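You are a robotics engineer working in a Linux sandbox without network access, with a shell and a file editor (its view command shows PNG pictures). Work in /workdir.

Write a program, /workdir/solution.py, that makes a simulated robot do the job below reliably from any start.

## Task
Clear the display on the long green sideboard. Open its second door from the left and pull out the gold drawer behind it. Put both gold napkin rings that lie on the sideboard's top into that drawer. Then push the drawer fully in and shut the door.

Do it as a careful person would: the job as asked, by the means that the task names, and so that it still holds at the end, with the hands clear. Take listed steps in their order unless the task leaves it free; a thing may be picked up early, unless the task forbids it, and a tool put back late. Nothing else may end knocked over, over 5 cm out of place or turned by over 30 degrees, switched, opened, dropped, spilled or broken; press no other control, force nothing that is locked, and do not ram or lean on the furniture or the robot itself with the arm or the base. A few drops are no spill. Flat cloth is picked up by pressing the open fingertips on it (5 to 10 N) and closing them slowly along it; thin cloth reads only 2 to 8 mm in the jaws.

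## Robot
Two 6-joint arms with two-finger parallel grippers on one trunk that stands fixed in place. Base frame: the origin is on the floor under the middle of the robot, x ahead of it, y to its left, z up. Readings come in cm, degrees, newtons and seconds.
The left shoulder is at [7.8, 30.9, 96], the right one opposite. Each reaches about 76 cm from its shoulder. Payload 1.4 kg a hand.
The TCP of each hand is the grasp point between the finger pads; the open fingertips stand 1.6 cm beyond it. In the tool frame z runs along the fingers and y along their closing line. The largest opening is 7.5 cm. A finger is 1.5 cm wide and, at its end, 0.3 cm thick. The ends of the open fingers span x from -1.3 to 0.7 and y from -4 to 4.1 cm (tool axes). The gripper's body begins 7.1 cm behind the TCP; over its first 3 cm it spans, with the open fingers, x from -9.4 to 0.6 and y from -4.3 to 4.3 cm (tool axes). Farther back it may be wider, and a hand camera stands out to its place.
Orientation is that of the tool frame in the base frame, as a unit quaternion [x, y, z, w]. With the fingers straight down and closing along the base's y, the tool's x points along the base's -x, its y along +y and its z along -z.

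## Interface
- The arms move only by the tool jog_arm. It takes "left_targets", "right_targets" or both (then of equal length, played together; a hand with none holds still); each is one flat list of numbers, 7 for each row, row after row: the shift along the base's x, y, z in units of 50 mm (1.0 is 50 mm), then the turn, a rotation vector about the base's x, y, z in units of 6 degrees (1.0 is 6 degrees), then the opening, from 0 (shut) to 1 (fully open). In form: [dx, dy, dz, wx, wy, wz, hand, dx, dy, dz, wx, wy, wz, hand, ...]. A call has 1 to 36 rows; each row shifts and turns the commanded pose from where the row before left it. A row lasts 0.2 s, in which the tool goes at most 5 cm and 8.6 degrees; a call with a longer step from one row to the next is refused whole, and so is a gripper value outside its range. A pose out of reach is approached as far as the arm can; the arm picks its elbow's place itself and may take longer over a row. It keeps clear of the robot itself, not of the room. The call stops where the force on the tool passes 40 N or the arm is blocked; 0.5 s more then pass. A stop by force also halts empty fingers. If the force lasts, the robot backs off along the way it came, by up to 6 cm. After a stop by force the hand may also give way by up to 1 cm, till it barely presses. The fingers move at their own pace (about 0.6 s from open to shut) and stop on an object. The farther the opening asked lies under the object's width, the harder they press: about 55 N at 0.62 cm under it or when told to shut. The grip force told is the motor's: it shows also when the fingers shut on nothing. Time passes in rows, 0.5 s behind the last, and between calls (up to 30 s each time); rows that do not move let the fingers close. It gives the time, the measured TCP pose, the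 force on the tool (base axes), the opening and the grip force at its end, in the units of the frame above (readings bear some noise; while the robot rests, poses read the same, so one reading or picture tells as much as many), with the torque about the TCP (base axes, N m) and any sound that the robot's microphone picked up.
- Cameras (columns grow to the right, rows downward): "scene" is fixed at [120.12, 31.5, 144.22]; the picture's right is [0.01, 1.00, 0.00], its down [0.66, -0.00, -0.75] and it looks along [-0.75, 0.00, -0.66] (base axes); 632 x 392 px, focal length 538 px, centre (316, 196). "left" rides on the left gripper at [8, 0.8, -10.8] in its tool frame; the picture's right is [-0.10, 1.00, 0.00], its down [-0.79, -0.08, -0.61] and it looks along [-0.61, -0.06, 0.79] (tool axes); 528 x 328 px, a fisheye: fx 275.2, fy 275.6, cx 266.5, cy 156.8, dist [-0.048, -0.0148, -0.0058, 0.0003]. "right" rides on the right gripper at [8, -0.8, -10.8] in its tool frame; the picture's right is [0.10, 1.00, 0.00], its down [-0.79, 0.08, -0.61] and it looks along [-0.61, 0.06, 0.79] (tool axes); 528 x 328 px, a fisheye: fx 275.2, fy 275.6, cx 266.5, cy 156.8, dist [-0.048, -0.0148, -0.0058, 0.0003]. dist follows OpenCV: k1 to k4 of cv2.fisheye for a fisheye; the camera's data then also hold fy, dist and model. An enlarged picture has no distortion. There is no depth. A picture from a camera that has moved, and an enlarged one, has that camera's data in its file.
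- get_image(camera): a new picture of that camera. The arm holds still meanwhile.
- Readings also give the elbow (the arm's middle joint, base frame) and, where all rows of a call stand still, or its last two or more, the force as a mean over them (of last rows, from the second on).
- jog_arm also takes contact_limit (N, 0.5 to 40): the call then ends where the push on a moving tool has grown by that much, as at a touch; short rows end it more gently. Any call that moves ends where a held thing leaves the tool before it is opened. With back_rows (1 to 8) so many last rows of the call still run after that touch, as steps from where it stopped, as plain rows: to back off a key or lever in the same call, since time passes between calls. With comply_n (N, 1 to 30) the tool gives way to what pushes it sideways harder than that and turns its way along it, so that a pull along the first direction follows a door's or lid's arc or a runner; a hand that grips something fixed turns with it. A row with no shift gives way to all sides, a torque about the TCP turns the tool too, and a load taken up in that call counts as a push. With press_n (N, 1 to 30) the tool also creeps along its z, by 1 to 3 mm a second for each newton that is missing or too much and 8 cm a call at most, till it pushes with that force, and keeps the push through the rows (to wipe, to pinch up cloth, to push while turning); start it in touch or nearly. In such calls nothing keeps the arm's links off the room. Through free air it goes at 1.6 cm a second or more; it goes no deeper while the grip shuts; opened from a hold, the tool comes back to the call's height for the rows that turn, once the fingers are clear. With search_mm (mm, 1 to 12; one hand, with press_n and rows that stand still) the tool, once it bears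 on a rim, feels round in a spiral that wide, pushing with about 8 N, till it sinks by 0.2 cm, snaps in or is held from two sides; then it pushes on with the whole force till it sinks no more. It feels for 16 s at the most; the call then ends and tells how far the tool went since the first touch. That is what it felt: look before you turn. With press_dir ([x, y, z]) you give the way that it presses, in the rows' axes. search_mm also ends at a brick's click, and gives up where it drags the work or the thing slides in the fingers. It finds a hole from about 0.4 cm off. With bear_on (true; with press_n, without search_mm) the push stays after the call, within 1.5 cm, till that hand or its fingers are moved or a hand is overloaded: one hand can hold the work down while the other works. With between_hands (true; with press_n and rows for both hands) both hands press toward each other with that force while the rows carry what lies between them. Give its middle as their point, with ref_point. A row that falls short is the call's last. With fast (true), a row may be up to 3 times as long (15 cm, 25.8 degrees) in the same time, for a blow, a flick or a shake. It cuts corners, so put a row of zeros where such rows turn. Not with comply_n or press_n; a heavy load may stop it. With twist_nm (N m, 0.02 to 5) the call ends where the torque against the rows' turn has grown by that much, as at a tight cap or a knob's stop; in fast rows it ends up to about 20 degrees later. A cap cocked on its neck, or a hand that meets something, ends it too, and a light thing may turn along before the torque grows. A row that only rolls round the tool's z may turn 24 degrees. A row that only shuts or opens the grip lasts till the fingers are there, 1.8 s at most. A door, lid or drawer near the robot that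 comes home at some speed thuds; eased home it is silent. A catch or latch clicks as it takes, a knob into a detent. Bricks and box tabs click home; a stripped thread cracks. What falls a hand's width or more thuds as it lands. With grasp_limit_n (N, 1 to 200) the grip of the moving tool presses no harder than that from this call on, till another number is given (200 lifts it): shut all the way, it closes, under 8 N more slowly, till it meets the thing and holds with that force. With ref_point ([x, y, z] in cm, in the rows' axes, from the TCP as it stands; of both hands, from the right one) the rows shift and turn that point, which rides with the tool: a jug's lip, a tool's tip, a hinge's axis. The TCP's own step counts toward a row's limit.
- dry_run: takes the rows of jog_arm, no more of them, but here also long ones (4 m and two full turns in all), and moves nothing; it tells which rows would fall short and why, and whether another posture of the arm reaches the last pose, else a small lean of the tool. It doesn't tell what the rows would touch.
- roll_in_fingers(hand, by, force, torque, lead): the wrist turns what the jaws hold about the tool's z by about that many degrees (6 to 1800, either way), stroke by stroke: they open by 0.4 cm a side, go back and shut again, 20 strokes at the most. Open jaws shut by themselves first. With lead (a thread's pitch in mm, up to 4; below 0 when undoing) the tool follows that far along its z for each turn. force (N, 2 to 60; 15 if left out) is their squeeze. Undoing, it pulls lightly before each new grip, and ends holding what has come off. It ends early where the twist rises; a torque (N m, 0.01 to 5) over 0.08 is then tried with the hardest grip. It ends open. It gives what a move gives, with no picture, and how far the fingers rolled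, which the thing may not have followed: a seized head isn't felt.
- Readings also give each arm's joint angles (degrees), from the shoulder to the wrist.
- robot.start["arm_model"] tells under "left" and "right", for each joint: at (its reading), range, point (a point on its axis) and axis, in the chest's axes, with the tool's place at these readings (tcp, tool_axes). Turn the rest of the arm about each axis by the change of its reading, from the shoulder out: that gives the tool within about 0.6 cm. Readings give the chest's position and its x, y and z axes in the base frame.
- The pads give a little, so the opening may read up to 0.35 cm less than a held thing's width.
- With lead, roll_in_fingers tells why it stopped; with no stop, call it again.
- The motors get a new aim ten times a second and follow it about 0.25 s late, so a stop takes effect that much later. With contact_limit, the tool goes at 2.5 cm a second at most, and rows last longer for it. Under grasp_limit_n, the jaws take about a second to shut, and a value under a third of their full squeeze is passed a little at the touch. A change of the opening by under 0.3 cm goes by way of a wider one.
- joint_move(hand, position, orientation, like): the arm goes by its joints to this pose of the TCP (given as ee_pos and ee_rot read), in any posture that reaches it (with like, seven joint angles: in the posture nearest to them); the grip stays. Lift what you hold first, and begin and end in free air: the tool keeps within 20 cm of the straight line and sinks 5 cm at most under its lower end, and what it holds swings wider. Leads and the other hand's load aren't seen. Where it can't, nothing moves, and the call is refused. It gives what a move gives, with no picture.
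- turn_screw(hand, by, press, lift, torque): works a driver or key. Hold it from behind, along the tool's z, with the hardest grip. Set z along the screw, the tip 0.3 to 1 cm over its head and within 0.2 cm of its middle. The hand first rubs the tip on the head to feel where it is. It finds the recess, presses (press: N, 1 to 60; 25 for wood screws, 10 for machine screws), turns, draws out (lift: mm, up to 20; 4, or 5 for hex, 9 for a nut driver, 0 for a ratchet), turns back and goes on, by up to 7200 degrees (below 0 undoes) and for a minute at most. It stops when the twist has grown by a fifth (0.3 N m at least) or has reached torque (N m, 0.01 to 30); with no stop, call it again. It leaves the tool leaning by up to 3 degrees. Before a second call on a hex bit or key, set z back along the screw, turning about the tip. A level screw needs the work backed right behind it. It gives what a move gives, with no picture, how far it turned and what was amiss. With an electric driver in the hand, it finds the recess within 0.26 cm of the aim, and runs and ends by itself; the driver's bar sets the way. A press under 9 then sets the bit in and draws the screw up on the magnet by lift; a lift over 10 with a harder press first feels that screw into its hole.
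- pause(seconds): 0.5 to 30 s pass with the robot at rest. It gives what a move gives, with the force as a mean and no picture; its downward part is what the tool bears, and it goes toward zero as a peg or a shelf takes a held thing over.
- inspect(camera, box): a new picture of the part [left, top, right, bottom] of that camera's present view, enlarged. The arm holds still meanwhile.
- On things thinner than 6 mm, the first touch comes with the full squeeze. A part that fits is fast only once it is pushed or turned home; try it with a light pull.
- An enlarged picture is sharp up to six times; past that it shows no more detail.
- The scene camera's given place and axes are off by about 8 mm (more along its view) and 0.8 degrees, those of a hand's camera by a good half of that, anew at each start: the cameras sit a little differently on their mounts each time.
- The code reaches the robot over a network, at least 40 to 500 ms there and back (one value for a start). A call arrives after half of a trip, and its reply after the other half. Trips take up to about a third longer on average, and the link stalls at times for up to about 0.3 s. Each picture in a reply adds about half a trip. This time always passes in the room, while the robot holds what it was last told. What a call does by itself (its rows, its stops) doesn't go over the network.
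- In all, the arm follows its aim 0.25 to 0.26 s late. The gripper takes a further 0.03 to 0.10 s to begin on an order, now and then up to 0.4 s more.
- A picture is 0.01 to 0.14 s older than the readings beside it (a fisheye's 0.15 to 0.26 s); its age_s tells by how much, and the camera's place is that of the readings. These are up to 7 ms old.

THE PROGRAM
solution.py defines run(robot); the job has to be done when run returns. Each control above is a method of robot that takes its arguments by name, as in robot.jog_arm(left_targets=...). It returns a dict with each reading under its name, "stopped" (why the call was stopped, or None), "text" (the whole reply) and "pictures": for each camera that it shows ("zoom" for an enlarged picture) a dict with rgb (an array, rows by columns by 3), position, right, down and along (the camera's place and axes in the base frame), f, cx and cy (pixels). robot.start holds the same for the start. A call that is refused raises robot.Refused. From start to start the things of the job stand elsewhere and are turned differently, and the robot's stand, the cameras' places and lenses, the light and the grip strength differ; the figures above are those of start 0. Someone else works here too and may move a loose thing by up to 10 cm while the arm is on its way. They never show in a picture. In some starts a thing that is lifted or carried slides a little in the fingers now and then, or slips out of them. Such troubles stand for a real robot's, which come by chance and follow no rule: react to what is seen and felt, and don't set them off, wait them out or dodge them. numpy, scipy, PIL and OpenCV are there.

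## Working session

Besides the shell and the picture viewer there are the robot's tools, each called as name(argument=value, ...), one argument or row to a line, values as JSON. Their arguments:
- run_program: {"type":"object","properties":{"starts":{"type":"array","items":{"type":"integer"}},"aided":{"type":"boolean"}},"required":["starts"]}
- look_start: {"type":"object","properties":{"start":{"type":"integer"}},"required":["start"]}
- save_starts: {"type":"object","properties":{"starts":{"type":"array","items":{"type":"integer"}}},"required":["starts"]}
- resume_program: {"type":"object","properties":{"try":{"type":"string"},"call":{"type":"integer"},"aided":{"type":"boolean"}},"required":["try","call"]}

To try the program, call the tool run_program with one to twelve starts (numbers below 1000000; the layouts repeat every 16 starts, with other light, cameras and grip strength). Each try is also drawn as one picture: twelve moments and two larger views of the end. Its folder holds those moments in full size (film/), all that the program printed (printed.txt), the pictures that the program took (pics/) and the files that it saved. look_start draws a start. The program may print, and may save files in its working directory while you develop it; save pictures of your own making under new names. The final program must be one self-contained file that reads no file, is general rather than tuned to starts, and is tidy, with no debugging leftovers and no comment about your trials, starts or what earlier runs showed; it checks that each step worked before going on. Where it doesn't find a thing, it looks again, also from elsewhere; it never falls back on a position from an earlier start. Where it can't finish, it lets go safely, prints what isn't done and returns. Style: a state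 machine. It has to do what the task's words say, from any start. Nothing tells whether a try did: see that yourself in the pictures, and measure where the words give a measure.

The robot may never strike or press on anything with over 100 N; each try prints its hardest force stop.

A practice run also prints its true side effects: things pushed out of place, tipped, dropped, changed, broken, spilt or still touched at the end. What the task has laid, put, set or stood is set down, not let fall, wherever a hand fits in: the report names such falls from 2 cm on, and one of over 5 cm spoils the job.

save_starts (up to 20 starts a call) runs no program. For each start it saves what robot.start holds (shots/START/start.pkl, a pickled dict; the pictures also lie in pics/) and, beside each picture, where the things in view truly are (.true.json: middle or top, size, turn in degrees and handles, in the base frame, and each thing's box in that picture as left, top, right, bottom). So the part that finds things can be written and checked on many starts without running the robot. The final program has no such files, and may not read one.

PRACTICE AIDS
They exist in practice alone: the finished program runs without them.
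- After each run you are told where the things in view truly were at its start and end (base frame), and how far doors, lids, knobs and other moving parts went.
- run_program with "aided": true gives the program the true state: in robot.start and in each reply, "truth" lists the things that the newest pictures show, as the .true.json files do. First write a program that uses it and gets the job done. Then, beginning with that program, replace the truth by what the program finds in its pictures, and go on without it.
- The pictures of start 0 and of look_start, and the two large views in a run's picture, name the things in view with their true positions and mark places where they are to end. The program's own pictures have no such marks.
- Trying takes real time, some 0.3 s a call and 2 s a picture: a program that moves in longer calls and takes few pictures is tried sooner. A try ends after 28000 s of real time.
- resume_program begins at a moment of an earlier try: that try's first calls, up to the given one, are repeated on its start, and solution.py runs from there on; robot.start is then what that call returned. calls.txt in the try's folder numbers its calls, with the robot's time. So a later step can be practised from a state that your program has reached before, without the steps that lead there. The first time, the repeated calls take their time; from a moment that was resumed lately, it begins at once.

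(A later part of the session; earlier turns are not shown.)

```bash
cd /workdir && cat src/c_view.py src/c_eyes.py
```

```text
# ---------------------------------------------------------------- pictures

class View:
    """A picture with its camera's data, and the features that things are told apart by."""

    def __init__(self, picture):
        self.position = np.array(picture["position"], float)
        self.axes = np.array([picture[key] for key in ("right", "down", "along")], float).T
        self.focal = np.array([picture["f"], picture.get("fy", picture["f"])])
        self.centre = np.array([picture["cx"], picture["cy"]])
        self.lens = picture["dist"] if picture.get("model") == "fisheye" else None
        logs = cv2.GaussianBlur(np.log(np.asarray(picture["rgb"], np.float32) + 8), (0, 0), 0.8)
        self.colours = red, green, blue = np.moveaxis(logs, -1, 0)
        self.light = (red + green) / 2
        self.gold = self.light - blue
        self.pale = (red + blue) / 2 - green + 0.1 * self.light

    def project(self, points):
        x, y, z = np.moveaxis((points - self.position) @ self.axes, -1, 0)
        off = np.hypot(x, y) + 1e-9
        angle = np.minimum(np.arctan2(off, z), 1.45)
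        if self.lens is None:
            radius = np.tan(angle)
        else:
            radius = np.where(angle < 1.0, angle * np.polyval([*self.lens[::-1], 1.0], angle ** 2), 9.0)
        return self.centre + self.focal * vectors(x, y) * (radius / off)[..., None]

    def frame(self, point):
        """Rows: two directions across the line of sight to the point, and that line."""
        sight = unit(point - self.position)
        across = unit(np.cross(self.axes[:, 1], sight))
        return np.stack([across, np.cross(sight, across), sight], -2)

    def at_height(self, point, z):
        """The point slid along its line of sight to this height."""
        return self.position + (point - self.position) * (z - self.position[2]) / (point[2] - self.position[2])

    def angle_between(self, a, b):
        return np.arccos(unit(a - self.position) @ unit(b - self.position))

    def sample(self, image, points):
        return pixel_values(image, self.project(points))

    def blobs(self, image, centres, radius, least, most=6):
        """The centres at which a thing of this radius stands out in the image, strongest first."""
        around = circle(radius, 12)[:, :2] @ self.frame(centres)[:, :2]
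        core, middle, outside = (self.sample(image, centres[:, None] + size * around) for size in (0.25, 0.55, 1.5))
        contrast = np.nan_to_num((core + middle).mean(1) / 2 - np.sort(outside, 1)[:, 7])
        found = []
        while len(found) < most and contrast.max() > least:
            found.append(centres[contrast.argmax()])
            apart = np.linalg.norm((centres - found[-1]) @ self.frame(found[-1])[:2].T, axis=1)
            contrast[apart < 1.3 * radius] = 0.0
        return found

    def outline(self, shape, count=48):
        """Points along the silhouette of a convex shape, and its outward normals in the picture."""
        pixels = self.project(shape)
        hull = cv2.convexHull(pixels.astype(np.float32), returnPoints=False)[:, 0]
        loop = np.r_[hull, hull[0]]
        sides = np.diff(pixels[loop], axis=0) + 1e-9
        length = np.r_[0.0, np.cumsum(np.linalg.norm(sides, axis=1))]
        at = (np.arange(count) + 0.5) / count * length[-1]
        points = vectors(*(np.interp(at, length, shape[loop, k]) for k in range(3)))
        return points, unit(sides[np.searchsorted(length, at) - 1])[:, ::-1] * [1, -1]

    def fit(self, image, shapes, reach, contrast, depth=0.15):
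        """The shift that lays the shapes' outlines on a fall of the image's value, and how well (0 to 1).

        It is sought within reach across the line of sight, and within that share of the range along it.
        """
        shift = np.zeros(3)
        steps = vectors(*grid(np.linspace(-1, 1, 9), np.linspace(-1, 1, 9), np.linspace(-1, 1, 5 if depth else 1)))
        for level in range(5):
            points, normals = map(np.concatenate, zip(*(self.outline(shape + shift) for shape in shapes)))
            middle = points.mean(0)
            distance = np.linalg.norm(middle - self.position)
            span = np.array([reach, reach, depth * distance]) * np.array([0.45, 0.45, 0.55]) ** level
            shifts = (steps * span) @ self.frame(middle)
            pixels = self.project(points + shifts[:, None])
            gap = normals * max(1.5, self.focal[0] / distance * max(span[0] / 4, 0.1))
            fall = np.nan_to_num(pixel_values(image, pixels - gap) - pixel_values(image, pixels + gap))
            scores = np.tanh(fall / contrast).mean(1)
            shift += shifts[scores.argmax()]
        return shift, scores.max()

    def fit_fingers(self, arm):
        """How well this hand's fingers show (0 to 1), and by them its camera's offset in the tool frame."""
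        corners = np.array([(FINGER_OUTLINE + [0, arm.width / 2, 0]) * [1, side, 1] for side in (-1, 1)])
        corners = arm.position + corners @ arm.axes.T
        sides, counts = np.diff(corners, axis=1), [10, 5, 1, 10, 10]
        shares = np.concatenate([(np.arange(count) + 0.5) / count for count in counts])[:, None]
        starts, sides = (np.repeat(part, counts, axis=1) for part in (corners[:, :-1], sides))
        points = starts + shares * sides
        normals = unit(self.project(points + 0.05 * sides) - self.project(points))[..., ::-1] * [1, -1]
        steps = vectors(*grid(np.linspace(-1.3, 1.3, 11), np.linspace(-1.3, 1.3, 11), np.linspace(-2, 2, 9)))
        offset = np.zeros(3)
        for level in range(5):
            offsets = offset + 0.4 ** level * steps @ self.axes.T
            pixels, gap = self.project(points - offsets[:, None, None]), normals * max(1.3, 4 * 0.5 ** level)
            change = np.nan_to_num([pixel_values(image, pixels + gap) - pixel_values(image, pixels - gap)
                                    for image in self.colours])
            scores = np.tanh(np.sqrt(change.mean(0) ** 2 + 9 * change.var(0)) / 0.3).mean((1, 2))
            offset = offsets[scores.argmax()]
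        return scores.max(), offset @ arm.axes


def pixel_values(image, pixels):
    return ndimage.map_coordinates(image, [pixels[..., 1], pixels[..., 0]], order=1, cval=np.nan)


def circle(radius, count=24):
    return radius * heading(np.arange(count) * 360.0 / count)


def patch(reach, step):
    side = np.arange(-reach, reach + step / 2, step)
    return vectors(*grid(side, side), 0.0)


def pull_shape(u):
    profile = [(3.05, 74.1), (0.8, 74.1), (0.0, 73.9), (-0.45, 73.5), (-0.45, 73.3), (3.05, 73.9)]
    return np.array([(u + side * PULL_WIDTH / 2, n, z) for side in (-1, 1) for n, z in profile])


def ring_shape(axis):
    """The part of a ring that shows its colour; its very rim blends with what lies behind."""
    across = Rotation.align_vectors([axis], [UP])[0].apply(circle(RING_RADIUS))
    return 0.94 * np.concatenate([across + end * RING_HEIGHT * axis for end in (-0.5, 0.5)])


def ball_shape(radius):
    return np.concatenate([circle(radius * np.cos(a)) + radius * np.sin(a) * UP for a in np.linspace(-1.45, 1.45, 12)])


def obelisk_shape():
    return np.array([(x * half, y * half, z) for z, half in ((0.0, 2.2), (1.0, 2.2), (7.8, 0.8), (9.0, 0.05))
                     for x in (-1, 1) for y in (-1, 1)])


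def pull_pairs(view):
    """Where two bright pulls seem to stand side by side on dark doors, as (origin, yaw)."""
    cell = 0.5
    x, y = np.meshgrid(np.arange(-20, 105, cell), np.arange(-115, 115, cell), indexing="ij")
    places = vectors(x, y, DOOR_TOP_Z)
    light, gold = (cv2.GaussianBlur(view.sample(image, places), (5, 5), 1.0) for image in (view.light, view.gold))
    spots = np.argwhere(light - ndimage.minimum_filter(np.nan_to_num(light, nan=9.0), 13) > 0.7)
    spots = spots[gold[tuple(spots.T)] > np.nanmedian(gold)]
    pulls = [(0.0, 1.3, 0), (-PULL_SPACING, 1.3, 0)]
    doors = [(u, n, 0) for u in (4.0, -PULL_SPACING / 2, -PULL_SPACING - 4) for n in (1.0, -2.0)]
    doors += [(0.0, -2.5, 0), (-PULL_SPACING, -2.5, 0)]
    tops = [(u, 10.0, 0) for u in (-15, -4, 8)]
    yaws = np.arange(0.0, 360.0, 7.5)
    strength = np.zeros((len(yaws), len(spots)))
    for k, yaw in enumerate(yaws):
        cells = spots[:, None] + turned(np.array(pulls + doors + tops) - pulls[0], yaw)[:, :2] / cell
        values = np.nan_to_num(pixel_values(light.T, cells), nan=np.nanmedian(light))
        dark = values[:, 2:10].max(1)
        strength[k] = np.minimum(values[:, :2].min(1) - dark, 2 * (np.median(values[:, 10:], 1) - dark))
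    found = []
    while len(found) < 3 and len(spots) and strength.max() > 0.3:
        k, best = np.unravel_index(strength.argmax(), strength.shape)
        origin = places[tuple(spots[best])] * [1, 1, 0] - turned(pulls[0], yaws[k])
        found.append((origin, yaws[k]))
        strength[:, np.linalg.norm(spots - spots[best], axis=1) * cell < 12] = 0.0
    return found


def fit_edge(view, origin, yaw, sweep):
    """The heading of the top's front edge, sought within sweep of yaw, and how well it shows (0 to 1)."""
    u, offset, spread = np.arange(-50.0, 100.0, 1.5), 0.0, 2.0
    for _ in range(4):
        turns, offsets = grid(np.linspace(-sweep, sweep, 17), np.linspace(-spread, spread, 13))
        top, front = (view.sample(view.light, origin + turned(
            vectors(u, TOP_EDGE_N + offset + offsets[:, None] + side * max(spread / 3, 0.4), TOP_Z),
            yaw + turns[:, None])) for side in (1, -1))
        scores = np.nan_to_num(np.tanh((top - front) / 0.6)).sum(1)
        best = scores.argmax()
        yaw, offset, sweep, spread = yaw + turns[best], offset + offsets[best], sweep / 3, spread / 2.5
    return yaw, scores[best] / max(np.isfinite(top[best]).sum(), 20)


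class Eyes:
    """Takes pictures and finds the things of the job in them."""

    def __init__(self, robot, room, arms):
        self.robot, self.room, self.arms = robot, room, arms
        self.scene_origin = None
        self.mounts = {arm.name: (0.0, np.zeros(3)) for arm in arms}    # how sure; the camera's offset

    # taking pictures

    def view(self, camera):
        """A new picture, with its camera put right: a hand's by the fingers, the scene's by the sideboard."""
        reply = self.robot.pause(seconds=0.5)
        view = View(self.robot.get_image(camera=camera)["pictures"][camera])
        if camera == "scene" and self.scene_origin is not None:
            view.position += self.room.origin - self.scene_origin
        for arm in self.arms:
            arm.read(reply)
            if arm.name == camera:
                if self.mounts[camera][0] < 0.85 and arm.width > 4:
                    self.mounts[camera] = max(self.mounts[camera], view.fit_fingers(arm), key=lambda fit: fit[0])
                view.position += arm.axes @ self.mounts[camera][1]
        return view

    def look_at(self, point, facing=None):
        """Bring a hand's camera over the point, if it can be done looking the way that facing gives."""
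        swing, tilt, distance = grid(np.arange(-75, 76, 15), np.arange(0, 51, 10), [24, 29, 35])
        plans = []
        for arm in self.arms:
            yaw = arm.bearing(point) + swing
            axes = aim(yaw, tilt)
            eye = point - distance[:, None] * (axes @ CLEAR_SIGHT)
            position = eye - axes @ CAMERA
            cost = np.where(self.room.in_sight(eye, point), arm.strain(position, axes, FULL_OPENING), np.inf)
            cost += (tilt / 15) ** 2 + ((distance - 29) / 6) ** 2 + 6 * arm.parked
            cost += np.linalg.norm(arm.solve(position, axes) - arm.joints, axis=1) / 40
            if facing is not None:
                cost += 5 * (1 - np.cos(np.radians(yaw - facing)))
            plans.append((cost.min(), arm, position[cost.argmin()], axes[cost.argmin()]))
        cost, arm, position, axes = min(plans, key=lambda plan: plan[0])
        if not np.isfinite(cost):
            raise Trouble("no camera can be brought to look there")
        arm.travel(position, axes, FULL_OPENING)
        return self.view(arm.name)

    def looks_at(self, points, facing=None):
        for point in points:
            try:
                yield self.look_at(point, facing)
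            except Trouble:
                continue

    def viewpoints(self):
        """Pictures of the top and the drawer from ever more places, the handiest first."""
        room = self.room
        for arm in self.arms:
            if not arm.parked:
                yield self.view(arm.name)
        yield self.view("scene")
        for arm in self.arms:
            arm.park()
        yield self.view("scene")
        middle, along = room.drawer_middle(), heading(room.yaw)
        yield from self.looks_at([middle, *room.point([(u, 13.0, TOP_Z + 1) for u in (12, -10, 32)]),
                                  middle - 15 * along, middle + 15 * along,
                                  *room.point([(u, 26.0, TOP_Z + 1) for u in (0, -15)])], room.yaw + 90)

    # the furniture

    def fit_pull(self, view, origin, yaw, u=0.0):
        """Where the origin would have to be for a pull to lie as it is seen, and how well it shows."""
        shift, score = view.fit(view.light, [origin + turned(pull_shape(u), yaw)], 1.2, 0.5, 0.0)
        middle = turned(PULL + [u, 0, 0], yaw)
        return view.at_height(origin + middle + shift, PULL[2]) - middle, score

    def find_front(self, camera):
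        """Find the sideboard by the edge of its top and its leftmost pair of pulls."""
        view, fronts = self.view(camera), []
        for origin, yaw in pull_pairs(view):
            yaw, edge = fit_edge(view, origin, yaw, 12.0)
            (origin, second), (again, first) = (self.fit_pull(view, origin, yaw, u) for u in (0.0, -PULL_SPACING))
            near = min(gap_between(arm.foot, origin) for arm in self.arms) < 85
            if near and edge > 0.35 and min(first, second) > 0.65 and gap_between(origin, again) < 1.5:
                fronts.append((dot(origin, heading(yaw)), (origin + again) / 2, yaw))
        if fronts:
            _, self.room.origin, self.room.yaw = min(fronts, key=lambda front: front[0])
            self.scene_origin = self.room.origin if camera == "scene" else None
        return bool(fronts)

    def measure_pulls(self, arm):
        """How far the door's pull lies, to this hand, from where it was thought to be.

        Its range is told by how far from the first door's pull it shows.
        """
        room, view = self.room, self.view(arm.name)
        pulls = np.array([room.on_door(PULL, room.door), room.point(PULL - [PULL_SPACING, 0, 0])])
        shapes = room.on_door(pull_shape(0.0), room.door), room.point(pull_shape(-PULL_SPACING))
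        fits = []
        for seed in view.blobs(view.light, pulls[0] + patch(7.0, 0.4) @ view.frame(pulls[0]), 1.6, 0.2, most=4):
            shifts, scores = zip(*(view.fit(view.light, [shape + seed - pulls[0]], 1.4, 0.8, 0.2) for shape in shapes))
            fits.append((min(scores), pulls + seed - pulls[0] + shifts))
        score, seen = max(fits, key=lambda fit: fit[0], default=(0.0, None))
        if score < 0.55:
            raise Trouble("the door's pull is not seen")
        scale = view.angle_between(*(pulls - pulls[0] + seen[0])) / view.angle_between(*seen)
        return view.position + scale * (seen[0] - view.position) - pulls[0]

    def door_angle(self, view):
        """The door's angle by its pull, against the first door's pull where that shows; None if not seen."""
        room = self.room
        origin, yaw = room.origin, room.yaw
        first = room.point(PULL - [PULL_SPACING, 0, 0])
        for seed in view.blobs(view.light, first + patch(3.2, 0.4), 1.7, 0.3, most=1):
            seen, score = self.fit_pull(view, origin + seed - first, yaw, -PULL_SPACING)
            seen_yaw, edge = fit_edge(view, seen, yaw, 6.0)
            if score > 0.7 and edge > 0.35:
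                origin, yaw = seen + turned([-PULL_SPACING, 0, 0], yaw) + turned([PULL_SPACING, 0, 0], seen_yaw), seen_yaw
        with supposing(room, origin=origin, yaw=yaw):
            def angle_of(point):
                u, n, _ = room.local(point) - HINGE
                return np.degrees(np.arctan2(-n, -u) - np.arctan2(HINGE[1] - PULL[1], HINGE[0]))

            angles, outward = grid(np.arange(-2.0, 103.0, 0.5), np.arange(-3.0, 3.1, 0.5))
            fits = []
            for seed in view.blobs(view.light, room.on_door(PULL + vectors(outward, 0, 0), angles), 1.7, 0.08):
                facing = yaw + angle_of(seed)
                seen, score = self.fit_pull(view, seed - turned(PULL, facing), facing)
                pull = seen + turned(PULL, facing)
                if score > 0.5:
                    fits.append((score, angle_of(pull)))
        return max(fits)[1] if fits else None

    def measure_door(self):
        """The door's angle, looked for first where the door is thought to be."""
        room = self.room
        guesses = [room.door] + sorted([5.0, 25.0, 45.0, 65.0, 85.0], key=lambda angle: abs(angle - room.door))
        for view in self.looks_at(room.on_door(PULL, np.array(guesses))):
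            angle = self.door_angle(view)
            if angle is not None:
                return angle
        raise Trouble("the door is not seen")

    def measure_knob(self, arm):
        """Where the drawer's knob is to this hand, in the sideboard's frame."""
        view, knob = self.view(arm.name), self.room.knob_at(self.room.drawer)
        shine, fits = view.gold + 0.5 * view.light, []
        for seed in view.blobs(shine, knob + patch(4.0, 0.25) @ view.frame(knob), KNOB_RADIUS, 0.02, most=4):
            seed = seed + view.fit(shine, [seed + ball_shape(KNOB_RADIUS - 0.01)], 0.5, 0.5)[0]
            score = view.fit(view.gold, [seed + ball_shape(KNOB_RADIUS)], 0.1, 0.2, 0.03)[1]
            fits.append((score - 0.04 * np.linalg.norm(seed - knob), seed))
        score, knob = max(fits, key=lambda fit: fit[0], default=(0.0, None))
        if score < 0.45:
            raise Trouble("the drawer's knob is not seen")
        return self.room.local(knob)

    # loose things

    def top_places(self, height):
        room = self.room
        places = room.point(vectors(*grid(np.arange(-35, 50, 0.8), np.arange(TOP_EDGE_N, 36, 0.8)), TOP_Z + height))
        return places[distances(places, [s for s in room.solids() if s[0] in ("lamp", "bowl")]).min(1) > 1]

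    def drawer_places(self, height):
        u, n = grid(np.arange(*DRAWER_U, 0.8), np.arange(DRAWER_FRONT_N - self.room.drawer + 1, 14, 0.8))
        return self.room.point(vectors(u, n, DRAWER_FLOOR_Z + height))

    def fit_ring(self, view, seed):
        """The ring at this place, with its score.

        A flat ring mirrors what it stands on and looks darker than that; one on its side shines.
        """
        close = view.lens is not None
        shift, score = view.fit(view.gold, [seed + ring_shape(UP)], 1.6 if close else 1.0, 0.3, 0.15 * close)
        best = score, Ring(seed + shift, UP)
        around = circle(RING_RADIUS, 16)[:, :2] @ view.frame(seed)[:2]
        ring, ground = (np.ma.median(np.ma.masked_invalid(
            [view.sample(view.light, seed + shift + size * around) for size in sizes]))
            for sizes in ((0.3, 0.55, 0.8), (1.45, 1.8)))
        if close and score > 0.35 and ring > ground - 0.06:
            centre, yaw = view.at_height(seed + shift, seed[2] + 0.5), 90.0
            for turns in (np.arange(-90, 90, 22.5), (-8, 0, 8)):
                fits = [(*view.fit(view.gold, [centre + ring_shape(heading(yaw + turn))], 1.0, 0.3), yaw + turn)
                        for turn in turns]
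                shift, lying, yaw = max(fits, key=lambda fit: fit[1])
            if lying > max(score + 0.07, 0.68):
                best = lying, Ring(centre + shift, heading(yaw))
        return best

    def rings_at(self, view, seeds, floor):
        """The rings that are seen at these places on a floor, as they lie to the camera."""
        rings = []
        for score, ring in sorted((self.fit_ring(view, seed) for seed in seeds[:4]), key=lambda fit: -fit[0]):
            height = floor + half_height(ring.axis)
            if view.lens is None:
                ring = Ring(view.at_height(ring.centre, height), UP)
            placed = abs(ring.centre[2] - height) < 3.5 and self.room.floor_under(ring.centre) == floor
            if score > 0.55 and placed and all(
                    gap_between(ring.centre, view.at_height(other.centre, ring.centre[2])) > 3.2 for other in rings):
                rings.append(ring)
        return rings

    def rings_among(self, view, places):
        seeds = view.blobs(view.gold, places, RING_RADIUS, 0.12, most=8)
        seeds = [seed for seed in seeds if self.room.in_sight(view.position, seed + UP)]
        return self.rings_at(view, seeds, self.room.floor_under(places[0]))

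    def measure_ring(self, arm, ring):
        """The ring as it lies to this hand, or None if it is no longer there."""
        room, view = self.room, self.view(arm.name)
        seeds = view.blobs(view.gold, ring.centre + patch(3.5, 0.35) @ view.frame(ring.centre), RING_RADIUS, 0.1, most=2)
        near = [seen for seen in self.rings_at(view, seeds, room.floor_under(ring.centre))
                if gap_between(seen.centre, ring.centre) < 4.0]
        self.note_ornament(view)
        return min(near, key=lambda seen: gap_between(seen.centre, ring.centre), default=None)

    def note_ornament(self, view):
        room, fits = self.room, []
        for seed in view.blobs(view.pale, self.top_places(2.5), 2.6, 0.02, most=5):
            shape = seed - 2.5 * UP + turned(obelisk_shape(), room.yaw)
            shift, score = view.fit(view.pale, [shape], 1.5, 0.06, 0.0)
            if score > 0.65 and room.in_sight(view.position, seed):
                fits.append((score, view.at_height(seed + shift, seed[2])))
        if fits:
            room.ornaments = [max(fits, key=lambda fit: fit[0])[1]]

    def note_coasters(self, view):
        room = self.room
        for seed in view.blobs(view.pale, self.drawer_places(0.8), 4.0, 0.03, most=3):
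            shift, score = view.fit(view.light, [seed + circle(4.6)], 1.5, 0.4, 0.0)
            if score > 0.5 and room.in_sight(view.position, seed):
                seed = view.at_height(seed + shift, seed[2])
                room.coasters = [other for other in room.coasters if gap_between(other, seed) > 7] + [seed]

    def survey(self, view):
        """The rings that the view shows on the top and in the drawer; notes the other loose things too."""
        self.note_ornament(view)
        on_top = self.rings_among(view, self.top_places(RING_HEIGHT / 2))
        if self.room.drawer < 10:
            return on_top, []
        self.note_coasters(view)
        return on_top, self.rings_among(view, self.drawer_places(RING_HEIGHT / 2))
```

```bash
cd /workdir && sed -n 1,300p src/d_job.py
```

```text
# ---------------------------------------------------------------- the job

class Job:
    """The state machine. Each state is a method that gives the name of the next state."""

    # state: (how often it may be entered, what follows trouble in it, what follows when it is given up)
    STATES = {
        "find_sideboard": (2, "find_sideboard", "end"),
        "pull_door_ajar": (7, "check_door_open", "end"),
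        "swing_door_open": (6, "check_door_open", "end"),
        "check_door_open": (12, "check_door_open", "end"),
        "pull_drawer": (6, "pull_drawer", "end"),
        "find_rings": (24, "find_rings", "push_drawer"),
        "pick_ring": (22, "find_rings", "push_drawer"),
        "stow_ring": (22, "find_rings", "push_drawer"),
        "check_ring": (22, "find_rings", "push_drawer"),
        "push_drawer": (4, "check_drawer_in", "end"),
        "check_drawer_in": (5, "push_drawer", "end"),
        "shut_door": (6, "check_door_shut", "end"),
        "check_door_shut": (8, "check_door_shut", "end"),
    }
    STEPS = ["open the door", "pull out the drawer", "put both rings into the drawer",
             "push the drawer in", "shut the door"]

    def __init__(self, robot):
        self.robot, self.room = robot, Room()
        self.arms = [Arm(robot, self.room, name) for name in ("left", "right")]
        self.arms[0].other, self.arms[1].other = self.arms[::-1]
        self.eyes = Eyes(robot, self.room, self.arms)
        self.busy, self.done = self.arms[0], set()
        self.visits = Counter()
        self.held, self.tried = None, []             # the ring in the tool's frame; where rings were reached for
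        self.knob_look = None                        # the arm and the pose that first saw the knob
        self.door_before, self.deeper = None, 0.0

    def run(self):
        state = "find_sideboard"
        while state != "end":
            self.visits[state] += 1
            tries, after_trouble, given_up = self.STATES[state]
            try:
                state = getattr(self, state)() if self.visits[state] <= tries else given_up
            except Trouble as trouble:
                print(f"{state}: {trouble}")
                self.let_go()
                state = after_trouble
        self.let_go()
        for arm in self.arms:
            with suppress(Trouble):
                arm.park()
        missing = [step for step in self.STEPS if step not in self.done]
        print("Not done: " + "; ".join(missing) if missing else "The job is done.")

    def let_go(self):
        """Set down what is held, open the fingers and draw the hands back."""
        arm = self.busy
        with suppress(Trouble):
            if self.held and arm.width > 1.5:
                centre = arm.position + arm.axes @ self.held.centre
                drop = centre[2] - half_height(arm.axes @ self.held.axis) - self.room.floor_under(centre)
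                arm.follow(arm.position - (drop + 0.6) * UP, arm.axes, 2.5, contact_limit=25)
            self.held = None
            if arm.opening < arm.width - 0.5:
                arm.grip(min(arm.width + 2.0, FULL_OPENING))
            for arm in self.arms:
                arm.retreat()

    def find_sideboard(self):
        def found():
            return any(self.eyes.find_front(camera) for camera in ("scene", "left", "right"))

        seen = found()
        for swing in (0, 45, -45, 90):
            if not seen:
                for arm in self.arms:
                    arm.go(arm.home + [swing, 0, 0, 0, 0, 0], FULL_OPENING)
                seen = found()
        if not seen:
            raise Trouble("the sideboard is not seen")
        for arm in self.arms[::-1]:
            arm.park()
        self.room.rings, _ = self.eyes.survey(self.eyes.view("scene"))
        return "pull_door_ajar"

    # the door

    def pull_pose(self, angle, tilt):
        """The tool with its fingers beside the pull and their backs at the door's face."""
        axes = aim(self.room.yaw + 90 + angle, tilt)
        gap = 0.15 + 0.015 * np.maximum(36.0 - tilt, 0.0)
        corner = self.room.on_door(vectors(0.0, DOOR_FRONT_N - gap, DOOR_TOP_Z - 0.8), angle)
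        return corner - axes @ [-1.3, 0.0, 1.6], axes

    def pull_door_ajar(self):
        room, tilts, plans = self.room, np.arange(17.0, 60.0, 4.0), []
        for arm in self.arms:
            position, axes = self.pull_pose(room.door, tilts)
            cost = arm.strain(position - 9 * axes[..., 2], axes, 6.0) + np.abs(tilts - 38) / 5
            for angle in (room.door, 13.0, 16.0, 19.0, 23.0):
                with supposing(room, door=angle):
                    cost = cost + arm.strain(*self.pull_pose(angle, tilts), 4.0, ("door", "pull", "other pull")) / 3
                if angle >= 13:
                    plans.append((cost.min() + (23 - angle), arm, tilts[cost.argmin()], angle))
        cost, arm, tilt, goal = min(plans, key=lambda plan: plan[0])
        if not np.isfinite(cost):
            raise Trouble("the door's pull is out of reach")
        self.busy = arm
        position, axes = self.pull_pose(room.door, tilt)
        ahead = axes[:, 2]
        arm.travel(position - 9 * ahead, axes, 6.0)
        for stand_off, within in ((3.5, 0.5), (1.2, 0.3)):
            shift = self.eyes.measure_pulls(arm)
            room.shift(shift * [1, 1, 0])
            if np.linalg.norm(shift[:2]) > 1.8:
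                return "pull_door_ajar"
            position = self.pull_pose(room.door, tilt)[0] + shift[2] * UP
            arm.move(position - stand_off * ahead, axes, 5.0)
            arm.settle(position - stand_off * ahead, within)
        arm.follow(position + 0.2 * ahead + 0.3 * heading(room.yaw + 90 + room.door), axes, 2.5, contact_limit=22)
        if abs(arm.grip(0.0) - PULL_WIDTH) > 0.5:
            raise Trouble("the fingers missed the door's pull")
        for angles in np.array_split(np.linspace(room.door, goal, 21)[1:], [3]):
            positions, turns = self.pull_pose(angles, tilt)
            arm.move(positions + shift[2] * UP, turns, 4.0)
            room.door = angles[-1]
        arm.grip(5.5)
        away = arm.position - 3 * arm.axes[:, 2]
        arm.move([away, away - arm.axes[:, 2] + 5 * UP], speed=6.0)
        return "check_door_open"

    def pushing_poses(self, arm, angle, way):
        """Tool poses, with their costs, in which the shut fingers touch the door at this angle.

        Way is 1 for its inner face, to open it, and -1 for its outer face, to shut it.
        """
        room = self.room
        radius, swing, tilt, dip = grid([24, 30, 36, 41], np.arange(-60, 61, 15),
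                                        [5, 15, 25, 35, 45, 53, 60, 66, 71], [3.0, 1.6, 0.5])
        spot = room.on_door(vectors(HINGE[0] - radius, DOOR_BACK_N if way > 0 else DOOR_FRONT_N, 0.0), angle)
        push = heading(room.yaw + angle - 90 * way)
        axes = aim(arm.bearing(spot) + swing, tilt)
        fingers = finger_spheres(0.0, 0.25)
        offsets = fingers[:, :3] @ np.swapaxes(axes, -1, -2)
        lows, leads = offsets[..., 2] - fingers[:, 3], offsets @ push + fingers[:, 3]
        lows -= (lowest := lows.min(1))[:, None]

        def lead(depth):
            return np.where(lows < depth[:, None], leads, -np.inf).max(1)

        position = spot - lead(dip)[:, None] * push + (DOOR_TOP_Z - dip - lowest)[:, None] * UP
        with supposing(room, door=angle):
            cost = arm.strain(position, axes, 0.0, ("door",))
        cost += 1.5 * (lead(dip + 1) - lead(dip)) + 1.5 * (3 - dip) ** 2 + (41 - radius) / 12 + (swing / 50) ** 2
        return position, axes, cost

    def plan_push(self, arm, angles, way):
        """The best way for this arm to push the door through as many of the angles as it can."""
        steps = [self.pushing_poses(arm, angle, way) for angle in angles]
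        position, axes, cost = steps[0]
        cost += arm.strain(position + 5 * UP, axes, 0.0, ("door",))
        chain, total = cheapest_chain([step[2] for step in steps], [arm.solve(*step[:2]) for step in steps], 0.012)
        return (np.array([step[0][k] for step, k in zip(steps, chain)]),
                np.array([step[1][k] for step, k in zip(steps, chain)]), total)

    def widest_opening(self):
        """The door is opened only as far as a hand can fetch it back from."""
        for angle in np.arange(90.0, 76.0, -1.0):
            if any(np.isfinite(self.pushing_poses(arm, angle + 1.5, -1)[2]).any() for arm in self.arms):
                break
        return angle

    def push_door(self, goal, way):
        """Swing the door toward the goal with the fingertips, which reach down over its top edge."""
        room, plans = self.room, []
        count = max(2, int(abs(goal - room.door) / 4.5) + 1)
        for arm in self.arms:
            for margin in (6.0, 3.0, 1.0, -1.0):
                angles = np.linspace(room.door - way * margin, goal, count + 1)
                positions, axes, cost = self.plan_push(arm, angles, way)
                if len(positions) > 1:
                    reached = angles[len(positions) - 1]
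                    plans.append((cost + 12 * abs(goal - reached) - 8 * margin, arm, positions, axes, reached))
                    break
        if not plans:
            raise Trouble("the door is out of reach")
        _, arm, positions, axes, reached = min(plans, key=lambda plan: plan[0])
        self.busy, self.door_before = arm, room.door
        positions = positions - self.deeper * UP
        arm.travel(positions[0] + 6 * UP, axes[0], 0.0)
        arm.settle(positions[0] + 6 * UP, 0.5)
        arm.follow(positions[0], axes[0], 2.5, contact_limit=25)
        arm.settle(positions[0], 0.7, 1)
        if arm.position[2] > positions[0, 2] + 1.5:
            raise Trouble("the fingers did not get down beside the door")
        push = heading(room.yaw + reached - 90 * way)
        for first in range(1, len(positions) - 1, 4):
            last = min(first + 4, len(positions) - 1)
            arm.move(positions[first:last], axes[first:last], 4.0)
            arm.trim[2] = np.clip(arm.trim[2] + 0.7 * (positions[last - 1] - arm.position)[2], -2, 2)
        if reached > 0:
            arm.move(positions[-1], axes[-1], 2.0)
        else:
            self.press_home(arm, positions[-1], axes[-1], push)
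        room.door = reached
        arm.move([arm.position - 2 * push, arm.position - 2.5 * push + 7 * UP], speed=6.0)

    @staticmethod
    def press_home(arm, position, axes, push):
        """Ease a door or drawer to about this pose and on, until it yields no more."""
        halts = 0
        for beyond in (0.0, 1.0, 1.8, 2.6, 3.4, 4.2):
            before, limit = arm.position, np.clip(25 + arm.force @ push, 10, 25)
            stopped = arm.follow(position + beyond * push, axes, 0.7, contact_limit=float(limit))
            if dot(arm.position - before, push) < 0.3:
                halts += bool(stopped)
                if halts == 2 or dot(arm.command - arm.position, push) > 1.3:
                    return
        if not halts:
            raise Trouble("no stop was felt")

    def swing_door_open(self):
        self.push_door(self.widest_opening(), 1)
        return "check_door_open"

    def check_door(self):
        """Look at the door. If the fingers passed over it, they go deeper next time."""
        room, seen = self.room, self.eyes.measure_door()
        if self.door_before is not None and abs(seen - room.door) > 5 and abs(seen - self.door_before) < 5:
            self.deeper = min(self.deeper + 0.7, 2.1)
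        self.door_before = None
        room.door = max((seen + room.door) / 2 if seen > 10 and abs(seen - room.door) < 6 else seen, 0.0)

    def check_door_open(self):
        self.check_door()
        if self.room.door < 10:
            return "pull_door_ajar"
        if self.room.door < min(self.widest_opening() - 4, 83.0):
            return "swing_door_open"
        self.done.add("open the door")
        return "pull_drawer"

    def shut_door(self):
        self.push_door(0.0, -1)
        return "check_door_shut"

    def check_door_shut(self):
        self.check_door()
        if self.room.door > 0.8:
            return "shut_door"
        self.done.add("shut the door")
        return "end"

    # the drawer

    def knob_pose(self, drawn, axes):
        """The tool with the knob's head between the ends of its pads, less deep if it comes at a slant."""
        slant = np.abs(axes[..., 1] @ heading(self.room.yaw + 90))
        return self.room.knob_at(drawn) - (axes @ vectors(-0.2, 0.0, 0.5 + slant)[..., None])[..., 0]

    def plan_pull(self, stops):
        """The arm and its tool's axes at each stop, with some reach to spare should the knob lie a little off."""
        room, plans = self.room, []
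        swing, tilt = grid(np.arange(-40, 41, 5), np.arange(55, 86, 5))
        axes = aim(room.yaw + 90 + swing, tilt)
        doubts = turned([(0.0, 1.0, -2.0), (-2.0, 0.0, 0.0), (2.0, 0.0, 0.0)], room.yaw)[:, None]
        for arm in self.arms:
            costs, poses = [], []
            for drawn in stops:
                with supposing(room, drawer=drawn, knob=KNOB):
                    poses.append(self.knob_pose(drawn, axes))
                    costs.append(arm.strain(poses[-1], axes, 3.0, ("knob", "drawer", "carcass")) + (swing / 25) ** 2)
            stand_off = poses[0] - 7 * axes[..., 2]
            joints = arm.solve(np.concatenate([poses[0] + doubts, stand_off + doubts]), axes)
            lack = np.maximum(np.maximum(35 - joints[..., 2], abs(joints[..., 4]) - 68), 0).max(0)
            costs[0] += arm.strain(stand_off, axes, 4.5) + np.minimum(lack, 25) ** 2 / 5
            costs[0] += np.where(abs(swing) > 25, np.inf, (swing / 10) ** 2 + ((tilt - 75) / 8) ** 2)
            chain, cost = cheapest_chain(costs, [arm.solve(pose, axes) for pose in poses], 0.03)
            if len(chain) == len(stops):
                plans.append((cost, arm, axes[chain]))
        if not plans:
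            raise Trouble("the drawer's knob is out of reach")
        return min(plans, key=lambda plan: plan[0])[1:]

    def sight_knob(self, arm, axes):
        """Note where this hand sees the knob, and give the tool's place for gripping it."""
        room, knob = self.room, self.eyes.measure_knob(arm)
        if room.drawer:
            room.drawer = max(room.knob[1] - knob[1], 0.0)
        room.knob = knob + [0.0, room.drawer, 0.0]
        return self.knob_pose(room.drawer, axes)

    def pull_drawer(self):
        room = self.room
        travel = np.clip(4.5 + 2.0 * np.tan(np.radians(min(room.door, 88.0))), 19.0, 24.0)
        if room.drawer > travel - 4:
            self.done.add("pull out the drawer")
            self.eyes.survey(self.eyes.look_at(room.drawer_middle(), room.yaw + 90))
            return "find_rings"
```

```bash
cd /workdir && sed -n 300,570p src/d_job.py; cat dev/w_log.py
```

```text
            return "find_rings"
        stops = np.linspace(room.drawer, travel, 7)
        arm, axes = self.plan_pull(stops)
        self.busy, ahead = arm, axes[0][:, 2]
        arm.travel(self.knob_pose(stops[0], axes[0]) - 7 * ahead, axes[0], 4.5)
        position = self.sight_knob(arm, axes[0]) - 3.5 * ahead
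        arm.move(position, axes[0], 5.0)
        arm.settle(position, 0.5)
        position = self.sight_knob(arm, axes[0])
        self.knob_look = self.knob_look or (arm, arm.position, axes[0], room.knob[1])
        arm.opening = 4.0
        arm.creep(position, axes[0])
        with suppress(Trouble):
            position += np.clip(self.sight_knob(arm, axes[0]) - position, -1.0, 1.0)
        arm.creep(position, axes[0])
        if not 0.6 < arm.grip(0.0) < 2.4:
            raise Trouble("the fingers missed the knob")
        start = room.local(arm.position)[1]
        stops = np.linspace(room.drawer, max(travel, room.drawer), len(axes))
        positions, inward = self.knob_pose(stops, axes), heading(room.yaw + 90)
        if not arm.follow(positions[1:], axes[1:], 4.0):
            arm.follow(positions[-1] - max(dot(arm.position - positions[-1], inward), 0.0) * inward, axes[-1], 4.0)
        room.drawer += start - room.local(arm.position)[1]
        arm.grip(4.5)
        arm.move(arm.position - 3.5 * arm.axes[:, 2], speed=5.0)
        drawn = room.knob[1] - self.eyes.measure_knob(arm)[1]
        if abs(drawn - room.drawer) > 2:
            room.drawer = max(drawn, 0.0)
        arm.move(arm.position + 8 * UP, speed=8.0)
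        return "pull_drawer"

    def push_drawer(self):
        room, plans = self.room, []
        room.rings, room.stowed, room.coasters = [], [], []
        stops = np.linspace(room.drawer + 3, 0.0, 8)
        aside, swing, tilt = grid([-10, -6, 6, 10], np.arange(-45, 46, 15), np.arange(45, 86, 10))
        axes = aim(room.yaw + 90 + swing, tilt)

        def pose(drawn):
            spot = room.point(vectors(KNOB[0] + aside, DRAWER_FRONT_N - drawn, KNOB[2] - 0.6))
            return spot - axes @ [-0.5, 0.0, 1.7]

        for arm in self.arms:
            costs = []
            for drawn in stops:
                with supposing(room, drawer=min(drawn, room.drawer)):
                    costs.append(arm.strain(pose(drawn), axes, 0.0, ("drawer", "drawer floor", "carcass"))
                                 + (swing / 30) ** 2 + ((tilt - 75) / 20) ** 2)
            costs[0] += arm.strain(pose(stops[0] + 3) + 3 * UP, axes, 0.0)
            for choice in np.unique(aside):
                chain, cost = cheapest_chain([np.where(aside == choice, c, np.inf) for c in costs],
                                             [arm.solve(pose(drawn), axes) for drawn in stops], 0.02)
                if len(chain) == len(stops):
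                    plans.append((cost, arm, np.array([pose(d)[k] for d, k in zip(stops, chain)]), axes[chain]))
        if not plans:
            raise Trouble("the drawer's front is out of reach")
        _, arm, positions, axes = min(plans, key=lambda plan: plan[0])
        self.busy, inward = arm, heading(room.yaw + 90)
        arm.travel(positions[0] - 3 * inward + 3 * UP, axes[0], 0.0)
        arm.move(positions[0], axes[0], 5.0)
        arm.settle(positions[0], 0.5)
        try:
            arm.move(positions[1:-1], axes[1:-1], 3.5)
            arm.trim[2] += positions[-2, 2] - arm.position[2]
            self.press_home(arm, positions[-1], axes[-1], inward)
        finally:
            room.drawer = np.clip(dot(positions[-1] - arm.position, inward), 0.0, room.drawer)
        arm.move(arm.position - 6 * inward, speed=6.0)
        return "check_drawer_in"

    def check_drawer_in(self):
        """The knob must be seen as far in as it was before the drawer was pulled."""
        room, (arm, position, axes, shut) = self.room, self.knob_look
        self.busy, ahead = arm, axes[:, 2]
        position = position - room.drawer * heading(room.yaw + 90) * (room.drawer > 1.5)
        arm.travel(position - 3 * ahead, axes, 4.5)
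        arm.move(position, axes, 5.0)
        arm.settle(position, 0.4)
        room.drawer = max(shut - self.eyes.measure_knob(arm)[1], 0.0)
        arm.move(position - 3 * ahead, axes, 6.0)
        if room.drawer > 0.9:
            return "push_drawer"
        self.done.add("push the drawer in")
        return "shut_door"

    # the rings

    def find_rings(self):
        """Look from one place after another, until a ring is found to pick up or both lie in the drawer.

        A ring that has fallen into the drawer or lies there on its side is picked up too, to be set down flat.
        """
        room = self.room

        def apart(rings, others):
            return [ring for ring in rings if all(gap_between(ring.centre, other.centre) > 4.0 for other in others)]

        for view in self.eyes.viewpoints():
            on_top, inside = ([room.on_floor(ring) for ring in rings] for rings in self.eyes.survey(view))
            room.stowed = apart(room.stowed, [ring for ring in inside if ring.axis[2] < 0.5])
            missing = max(RING_COUNT - len(room.stowed), 0)
            fallen = apart(inside, room.stowed)[:missing]
            seen = (on_top if len(inside) < RING_COUNT else []) + fallen
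            room.rings = seen + apart(room.rings, seen)[:max(missing - len(seen), 0)]
            if any(np.isfinite(self.plan_pick(ring).cost) for ring in room.rings):
                return "pick_ring"
            room.stowed, room.rings = room.stowed + fallen, apart(room.rings, fallen)
            if len(inside) >= RING_COUNT:
                break
        else:
            if len(room.stowed) < RING_COUNT:
                print("a ring is not seen anywhere within reach")
                return "push_drawer"
        self.done.add("put both rings into the drawer")
        return "push_drawer"

    @staticmethod
    def ring_pose(ring, axes, short):
        """The tool with its pads on both sides of a ring and their ends just over the floor.

        At the end of the arm's reach it stays short of that, and so much higher.
        """
        height = ring.centre[2] - half_height(ring.axis) + 0.5 - 1.3 * axes[..., 2, 2] - 1.0 * axes[..., 2, 0]
        grasp = vectors(-0.3 - 0.5 * short, 0.0, 0.3 + short)
        return vectors(*ring.centre[:2], height) - (axes @ grasp[..., None])[..., 0]

    def plan_pick(self, ring):
        """The best grasp of this ring; its cost is inf if there is none, or after too many tries.

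        A grasp that stays too short still serves to look at the ring from near by.
        """
        room, plans = self.room, []
        swing, tilt, short = grid(np.arange(-90, 91, 10), np.arange(0, 76, 3), [0.0, 0.4, 0.8, 1.1, 2.2, 3.5])
        tries = sum(gap_between(place, ring.centre) < 3 for place in self.tried)
        for arm in self.arms:
            axes = aim(arm.bearing(ring.centre) + swing, tilt)
            position, stand_off = self.ring_pose(ring, axes, short), self.ring_stand_off(ring, axes)
            cost = (swing / 40) ** 2 + 12 * short + 100 * np.maximum(short - 0.8, 0)
            if ring.axis[2] > 0.5:
                cost += ((tilt - 30) / 14) ** 2
            else:
                cost += 200 * (axes[..., 1] @ ring.axis) ** 2 + np.minimum(tilt, abs(tilt - 60) + 6) / 2
            with supposing(room, rings=[other for other in room.rings if other is not ring]):
                cost += arm.strain(position, axes, RING_OPENING, ("top", "drawer floor", "coaster"))
                for away in (4 * UP - unit(axes[..., 2] * [1, 1, 0] + 1e-9) / 2, stand_off / 2, stand_off):
                    cost += arm.strain(position + away, axes, RING_OPENING) / 3
            k = cost.argmin()
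            plans.append(Grasp(cost[k] + (8 * tries if tries < 6 else np.inf), ring, arm, axes[k], short[k]))
        return min(plans, key=lambda plan: plan.cost)

    @staticmethod
    def ring_stand_off(ring, axes):
        """From where the ring is looked at: behind the grasp, and with the camera over the top's edge."""
        rise = 4.0 if ring.centre[2] < TOP_Z else 2.0 + 13.0 * np.maximum(0.57 + axes[..., 2, 2:], 0.0)
        return rise * UP - 6.0 * axes[..., 2]

    def pick_ring(self):
        room = self.room
        cost, ring, arm, axes, short = min(map(self.plan_pick, room.rings), key=lambda plan: plan.cost)
        if not np.isfinite(cost):
            raise Trouble("a ring is out of reach")
        self.busy, stand_off = arm, self.ring_stand_off(ring, axes)
        self.tried.append(ring.centre)
        position = self.ring_pose(ring, axes, short)
        leeway = 2.0 if arm.solve(position, axes)[2] > 35 else 0.7
        arm.travel(position + stand_off, axes, RING_OPENING)
        room.rings = [other for other in room.rings if other is not ring]
        seen = self.eyes.measure_ring(arm, ring)
        if seen is None:
            return "find_rings"
        if gap_between(seen.centre, ring.centre) > leeway or abs(seen.axis @ ring.axis) < 0.9 or short > 1.5:
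            room.rings = room.rings + [room.on_floor(seen)]
            return "pick_ring"
        position = self.ring_pose(seen, axes, short) + 0.45 * stand_off
        arm.move(position, axes, 6.0)
        arm.settle(position, 0.4)
        ring = self.eyes.measure_ring(arm, seen)
        if ring is None or gap_between(seen.centre, ring.centre) > 2.0:
            arm.retreat()
            return "find_rings"
        position = self.ring_pose(ring, axes, short)
        arm.follow(position, axes, 2.5, contact_limit=22)
        arm.settle(position, 0.4, 2)
        if np.linalg.norm(arm.position - position) > 1.3:
            raise Trouble("the fingers did not get around the ring")
        if not 2.0 < arm.grip(0.0) < 5.2:
            arm.grip(RING_OPENING)
            raise Trouble("the fingers missed the ring")
        self.held = Ring(arm.axes.T @ (ring.centre - arm.position) * [1, 0, 1], arm.axes.T @ ring.axis)
        return "stow_ring"

    def plan_stow(self, arm):
        """A free place in the drawer, as the pose that sets the held ring down there as flat as can be."""
        room, held = self.room, self.held
        gripped = np.degrees(np.arctan2(-arm.axes[2, 0], -arm.axes[2, 2]))
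        u, depth, swing, tilt = grid(np.arange(12, 30, 2.1), np.arange(5, 14, 1.5), np.arange(-60, 61, 15),
                                     [t for t in gripped + np.arange(-60, 61, 10) if -8 < t < 66])
        spots = room.point(vectors(u, DRAWER_FRONT_N - room.drawer + depth, DRAWER_FLOOR_Z))
        axes = aim(arm.bearing(spots) + swing, tilt)
        spots[:, 2] += half_height(axes @ held.axis)
        positions = spots - axes @ held.centre
        above = positions + (TOP_Z + 4 - DRAWER_FLOOR_Z) * UP
        cost = arm.strain(positions + 0.4 * UP, axes, 6.0, ("drawer floor",))
        cost += (arm.strain(above, axes, 5.0) + arm.strain((positions + above) / 2, axes, 5.0)) / 2
        gaps = distances(spots, [s for s in room.solids() if s[0] in ("ring", "coaster", "drawer")]).min(1)
        gaps = np.minimum(gaps, TOP_EDGE_N - room.local(spots)[:, 1])
        cost += np.where(gaps > RING_RADIUS + 0.8, np.maximum(5.5 - gaps, 0) ** 2, np.inf)
        cost += np.maximum(np.abs(u - np.mean(DRAWER_U)) - 4.0, 0) ** 2
        lean = np.degrees(np.arccos(np.minimum(np.abs(axes @ held.axis)[:, 2], 1.0)))
        cost += (np.minimum(lean, 60) / 8) ** 2 + (swing / 40) ** 2 + gap_between(above, arm.position) / 15
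        k = cost.argmin()
        if not np.isfinite(cost[k]):
            raise Trouble("no free place in the drawer is in reach")
        return spots[k], positions[k], axes[k]

    def plan_carry(self, arm, goal, goal_axes):
        """Poses that keep the ring low and over the top or the drawer, up to just above the goal."""
        room, plans = self.room, []
        u, n, z = room.local(arm.position)
        inward = -heading(arm.bearing(arm.position)) * (arm.joints[2] < 30)
        for lift in (4.0, 6.5, 9.0, 14.0, 17.0):
            corners = [arm.position + lift * UP + inward, np.r_[goal[:2], z + lift]]
            if z > TOP_Z:
                corners.insert(1, room.point([np.clip(u, 6.0, 35.0), np.clip(n, 6.0, 9.0), z + lift]))
            share = np.r_[0.0, np.cumsum(np.linalg.norm(np.diff(corners, axis=0), axis=1) + 0.01)]
            t = np.linspace(0.0, 1.0, 15)
            positions = vectors(*(np.interp(t * share[-1], share, c) for c in np.transpose(corners)))
            turn = np.radians(turn_between(arm.axes, goal_axes))
            axes = Rotation.from_rotvec(np.outer(t, turn)).as_matrix() @ arm.axes
            joints = arm.solve(positions - 1.2 * UP, axes)
            beyond = np.maximum(np.maximum(JOINT_LOW + 3 - joints, joints - JOINT_HIGH + 3), 0).max()
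            gap = arm.clearance(joints, 4.4, arm.other.joints).min()
            plans.append((lift + 10 * max(1.5 - gap, 0) + beyond, positions, axes))
        return min(plans, key=lambda plan: plan[0])[1:]

    def stow_ring(self):
        arm = self.busy
        spot, goal, goal_axes = self.plan_stow(arm)
        positions, axes = self.plan_carry(arm, goal, goal_axes)
        arm.trim = np.zeros(3)
        arm.move(positions[0], axes[0], 6.0)
        arm.move(np.vstack([positions[1:], goal + 2 * UP]), np.concatenate([axes[1:], [goal_axes]]), 10.0)
        arm.settle(goal + 2 * UP, 0.7, 1)
        arm.follow(goal - 0.8 * UP, goal_axes, 2.5, contact_limit=15)
        if arm.position[2] > goal[2] + 1.0:
            arm.follow(goal - 1.2 * UP, goal_axes, 2.0, contact_limit=22)
        if arm.width < 1.5:
            raise Trouble("the ring slipped out of the fingers")
        arm.grip(arm.width + 1.6)
        self.held = None
        self.room.stowed.append(Ring(spot, UP))
        arm.move(goal + 11 * UP, goal_axes, 8.0)
        return "check_ring"

    def check_ring(self):
        """Look where the ring that was set down has come to rest."""
        room = self.room
        spot = room.stowed[-1].centre
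        _, inside = self.eyes.survey(self.eyes.look_at(spot))
        ring = min(inside, key=lambda seen: gap_between(seen.centre, spot), default=None)
        if ring is None:
            raise Trouble("the ring is not seen in the drawer from here")
        if gap_between(ring.centre, spot) < 3.5 or len(room.stowed) == 1:
            room.stowed[-1] = room.on_floor(ring)
        return "find_rings"


def run(robot):
    Job(robot).run()

# ======== dev wrapper: logging
import pickle as _pk, time as _tm, traceback as _tb, builtins as _bi, copy as _cp
np.set_printoptions(precision=2, suppress=True, linewidth=200)
_LOG=[]
def _log(*a):
    with open('log.txt','a') as f: f.write(' '.join(map(str,a)).replace('array','').replace('np.float64','').replace('np.float32','')+'\n')
def print(*a): _log('!!',*a); _bi.print(*a)
def _plain(room):
    d=dict(vars(room)); d['rings']=[tuple(r) for r in room.rings]; d['stowed']=[tuple(r) for r in room.stowed]; return _cp.deepcopy(d)
class _Spy:
    def __init__(s,r): s._r=r; s.start=r.start; s.Refused=getattr(r,'Refused',Exception); s.truth={}; s.last=r.start; s.n=0; s.label=''; s.take(r.start)
    def take(s,o):
        if 'left_ee_pos' in o: s.last=o
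        for n in {t['name'] for t in o.get('truth',[]) or []}: s.truth[n]=[t for t in o['truth'] if t['name']==n]
    def __getattr__(s,k):
        f=getattr(s._r,k)
        def g(**kw):
            o=f(**kw); s.n+=1; s.take(o)
            if k=='jog_arm':
                a='left' if 'left_targets' in kw else 'right'
                ex=[l for l in o['text'].split('\n') if l and not l.startswith(('left_','right_','time','chest','left joints','right joints','stops so far'))]
                s.pending=(o,a,len(kw[a+'_targets'])//7,ex)
            if k in('get_image','inspect'):
                for c,p in o['pictures'].items():
                    d={kk:v for kk,v in p.items() if kk!='rgb'}
                    _pk.dump(dict(pic=d,png=cv2.imencode('.png',p['rgb'])[1],cam=kw['camera'],label=s.label,truth=o.get('truth'),alltruth=dict(s.truth),state={kk:v for kk,v in s.last.items() if kk not in('pictures','truth','text')},
                        room=_plain(_J.room),scene_origin=_J.eyes.scene_origin),open(f'v{s.n:03d}_{s.label}.pkl','wb'))
            return o
        return g
_send=Arm.send
def _send2(s,rows,**kw):
    st=_send(s,rows,**kw); o,a,n,ex=s.robot.pending; r=s.room
    loc=(lambda p:r.local(p)) if r.origin is not None else (lambda p:p)
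    _log(f"  #{s.robot.n} {o['time']:.0f}s {a[0]} n={len(rows)}",loc(s.position).round(1),'lag',turned(s.position-s.command,-r.yaw).round(1),'F',turned(s.force,-r.yaw).round(0),'w',s.width,'t%.0f'%np.degrees(np.arccos(-s.axes[2,2])),'e%.0f'%s.joints[2],[e[:330 if ("reach" in e or "passed" in e) else 60] for e in ex] or '')
    return st
Arm.send=_send2
def _true(s):
    tr=s.robot.truth; return [tr[n][0]['now'] for n in('second sideboard door','coaster drawer') if n in tr]
def _wrap(cls,name):
    f=getattr(cls,name)
    def g(s,*a,**k):
        t=_tm.process_time()
        if cls is Job: _log('==',name,f'#{s.robot.n}'); s.robot.label=name
        out='raised'
        try: out=f(s,*a,**k); return out
        finally:
            R=s.room
            if cls is Job: _log('   end',name,f'cpu {_tm.process_time()-t:.1f}','door %.1f drawer %.1f'%(R.door,R.drawer),'true',_true(s))
            elif name=='survey' and out!='raised':
                _log(f' -- survey #{s.robot.n}',[[(R.local(r.centre).round(1),'flat' if r.axis[2]>.5 else 'SIDE %.0f'%(np.degrees(np.arctan2(r.axis[1],r.axis[0]))-R.yaw)) for r in l] for l in out],'orn',[R.local(o)[:2].round() for o in R.ornaments],'co',[R.local(o)[:2].round() for o in R.coasters],'TRUE',[R.local(np.array(t['centre'])).round(1) for t in s.robot.truth.get('napkin ring',[])])
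            elif name=='measure_ring' and isinstance(out,Ring): _log(f' -- ring #{s.robot.n}',R.local(out.centre).round(1),out.axis.round(1),'orn',[R.local(o)[:2].round() for o in R.ornaments],'TRUE',[R.local(np.array(t['centre'])).round(1) for t in s.robot.truth.get('napkin ring',[])])
            else: _log(f' -- {name} #{s.robot.n}',out,_true(s) if name=='door_angle' else (R.origin,R.yaw) if name in('find_front','measure_pulls') else '')
    setattr(cls,name,g)
for _n in Job.STATES: _wrap(Job,_n)
for _n in 'find_front measure_pulls door_angle measure_knob survey measure_ring'.split(): _wrap(Eyes,_n)
def run(robot):
    global _J
    _J=Job(_Spy(robot))
    try: _J.run()
    except Exception: print(_tb.format_exc()[-900:])
```

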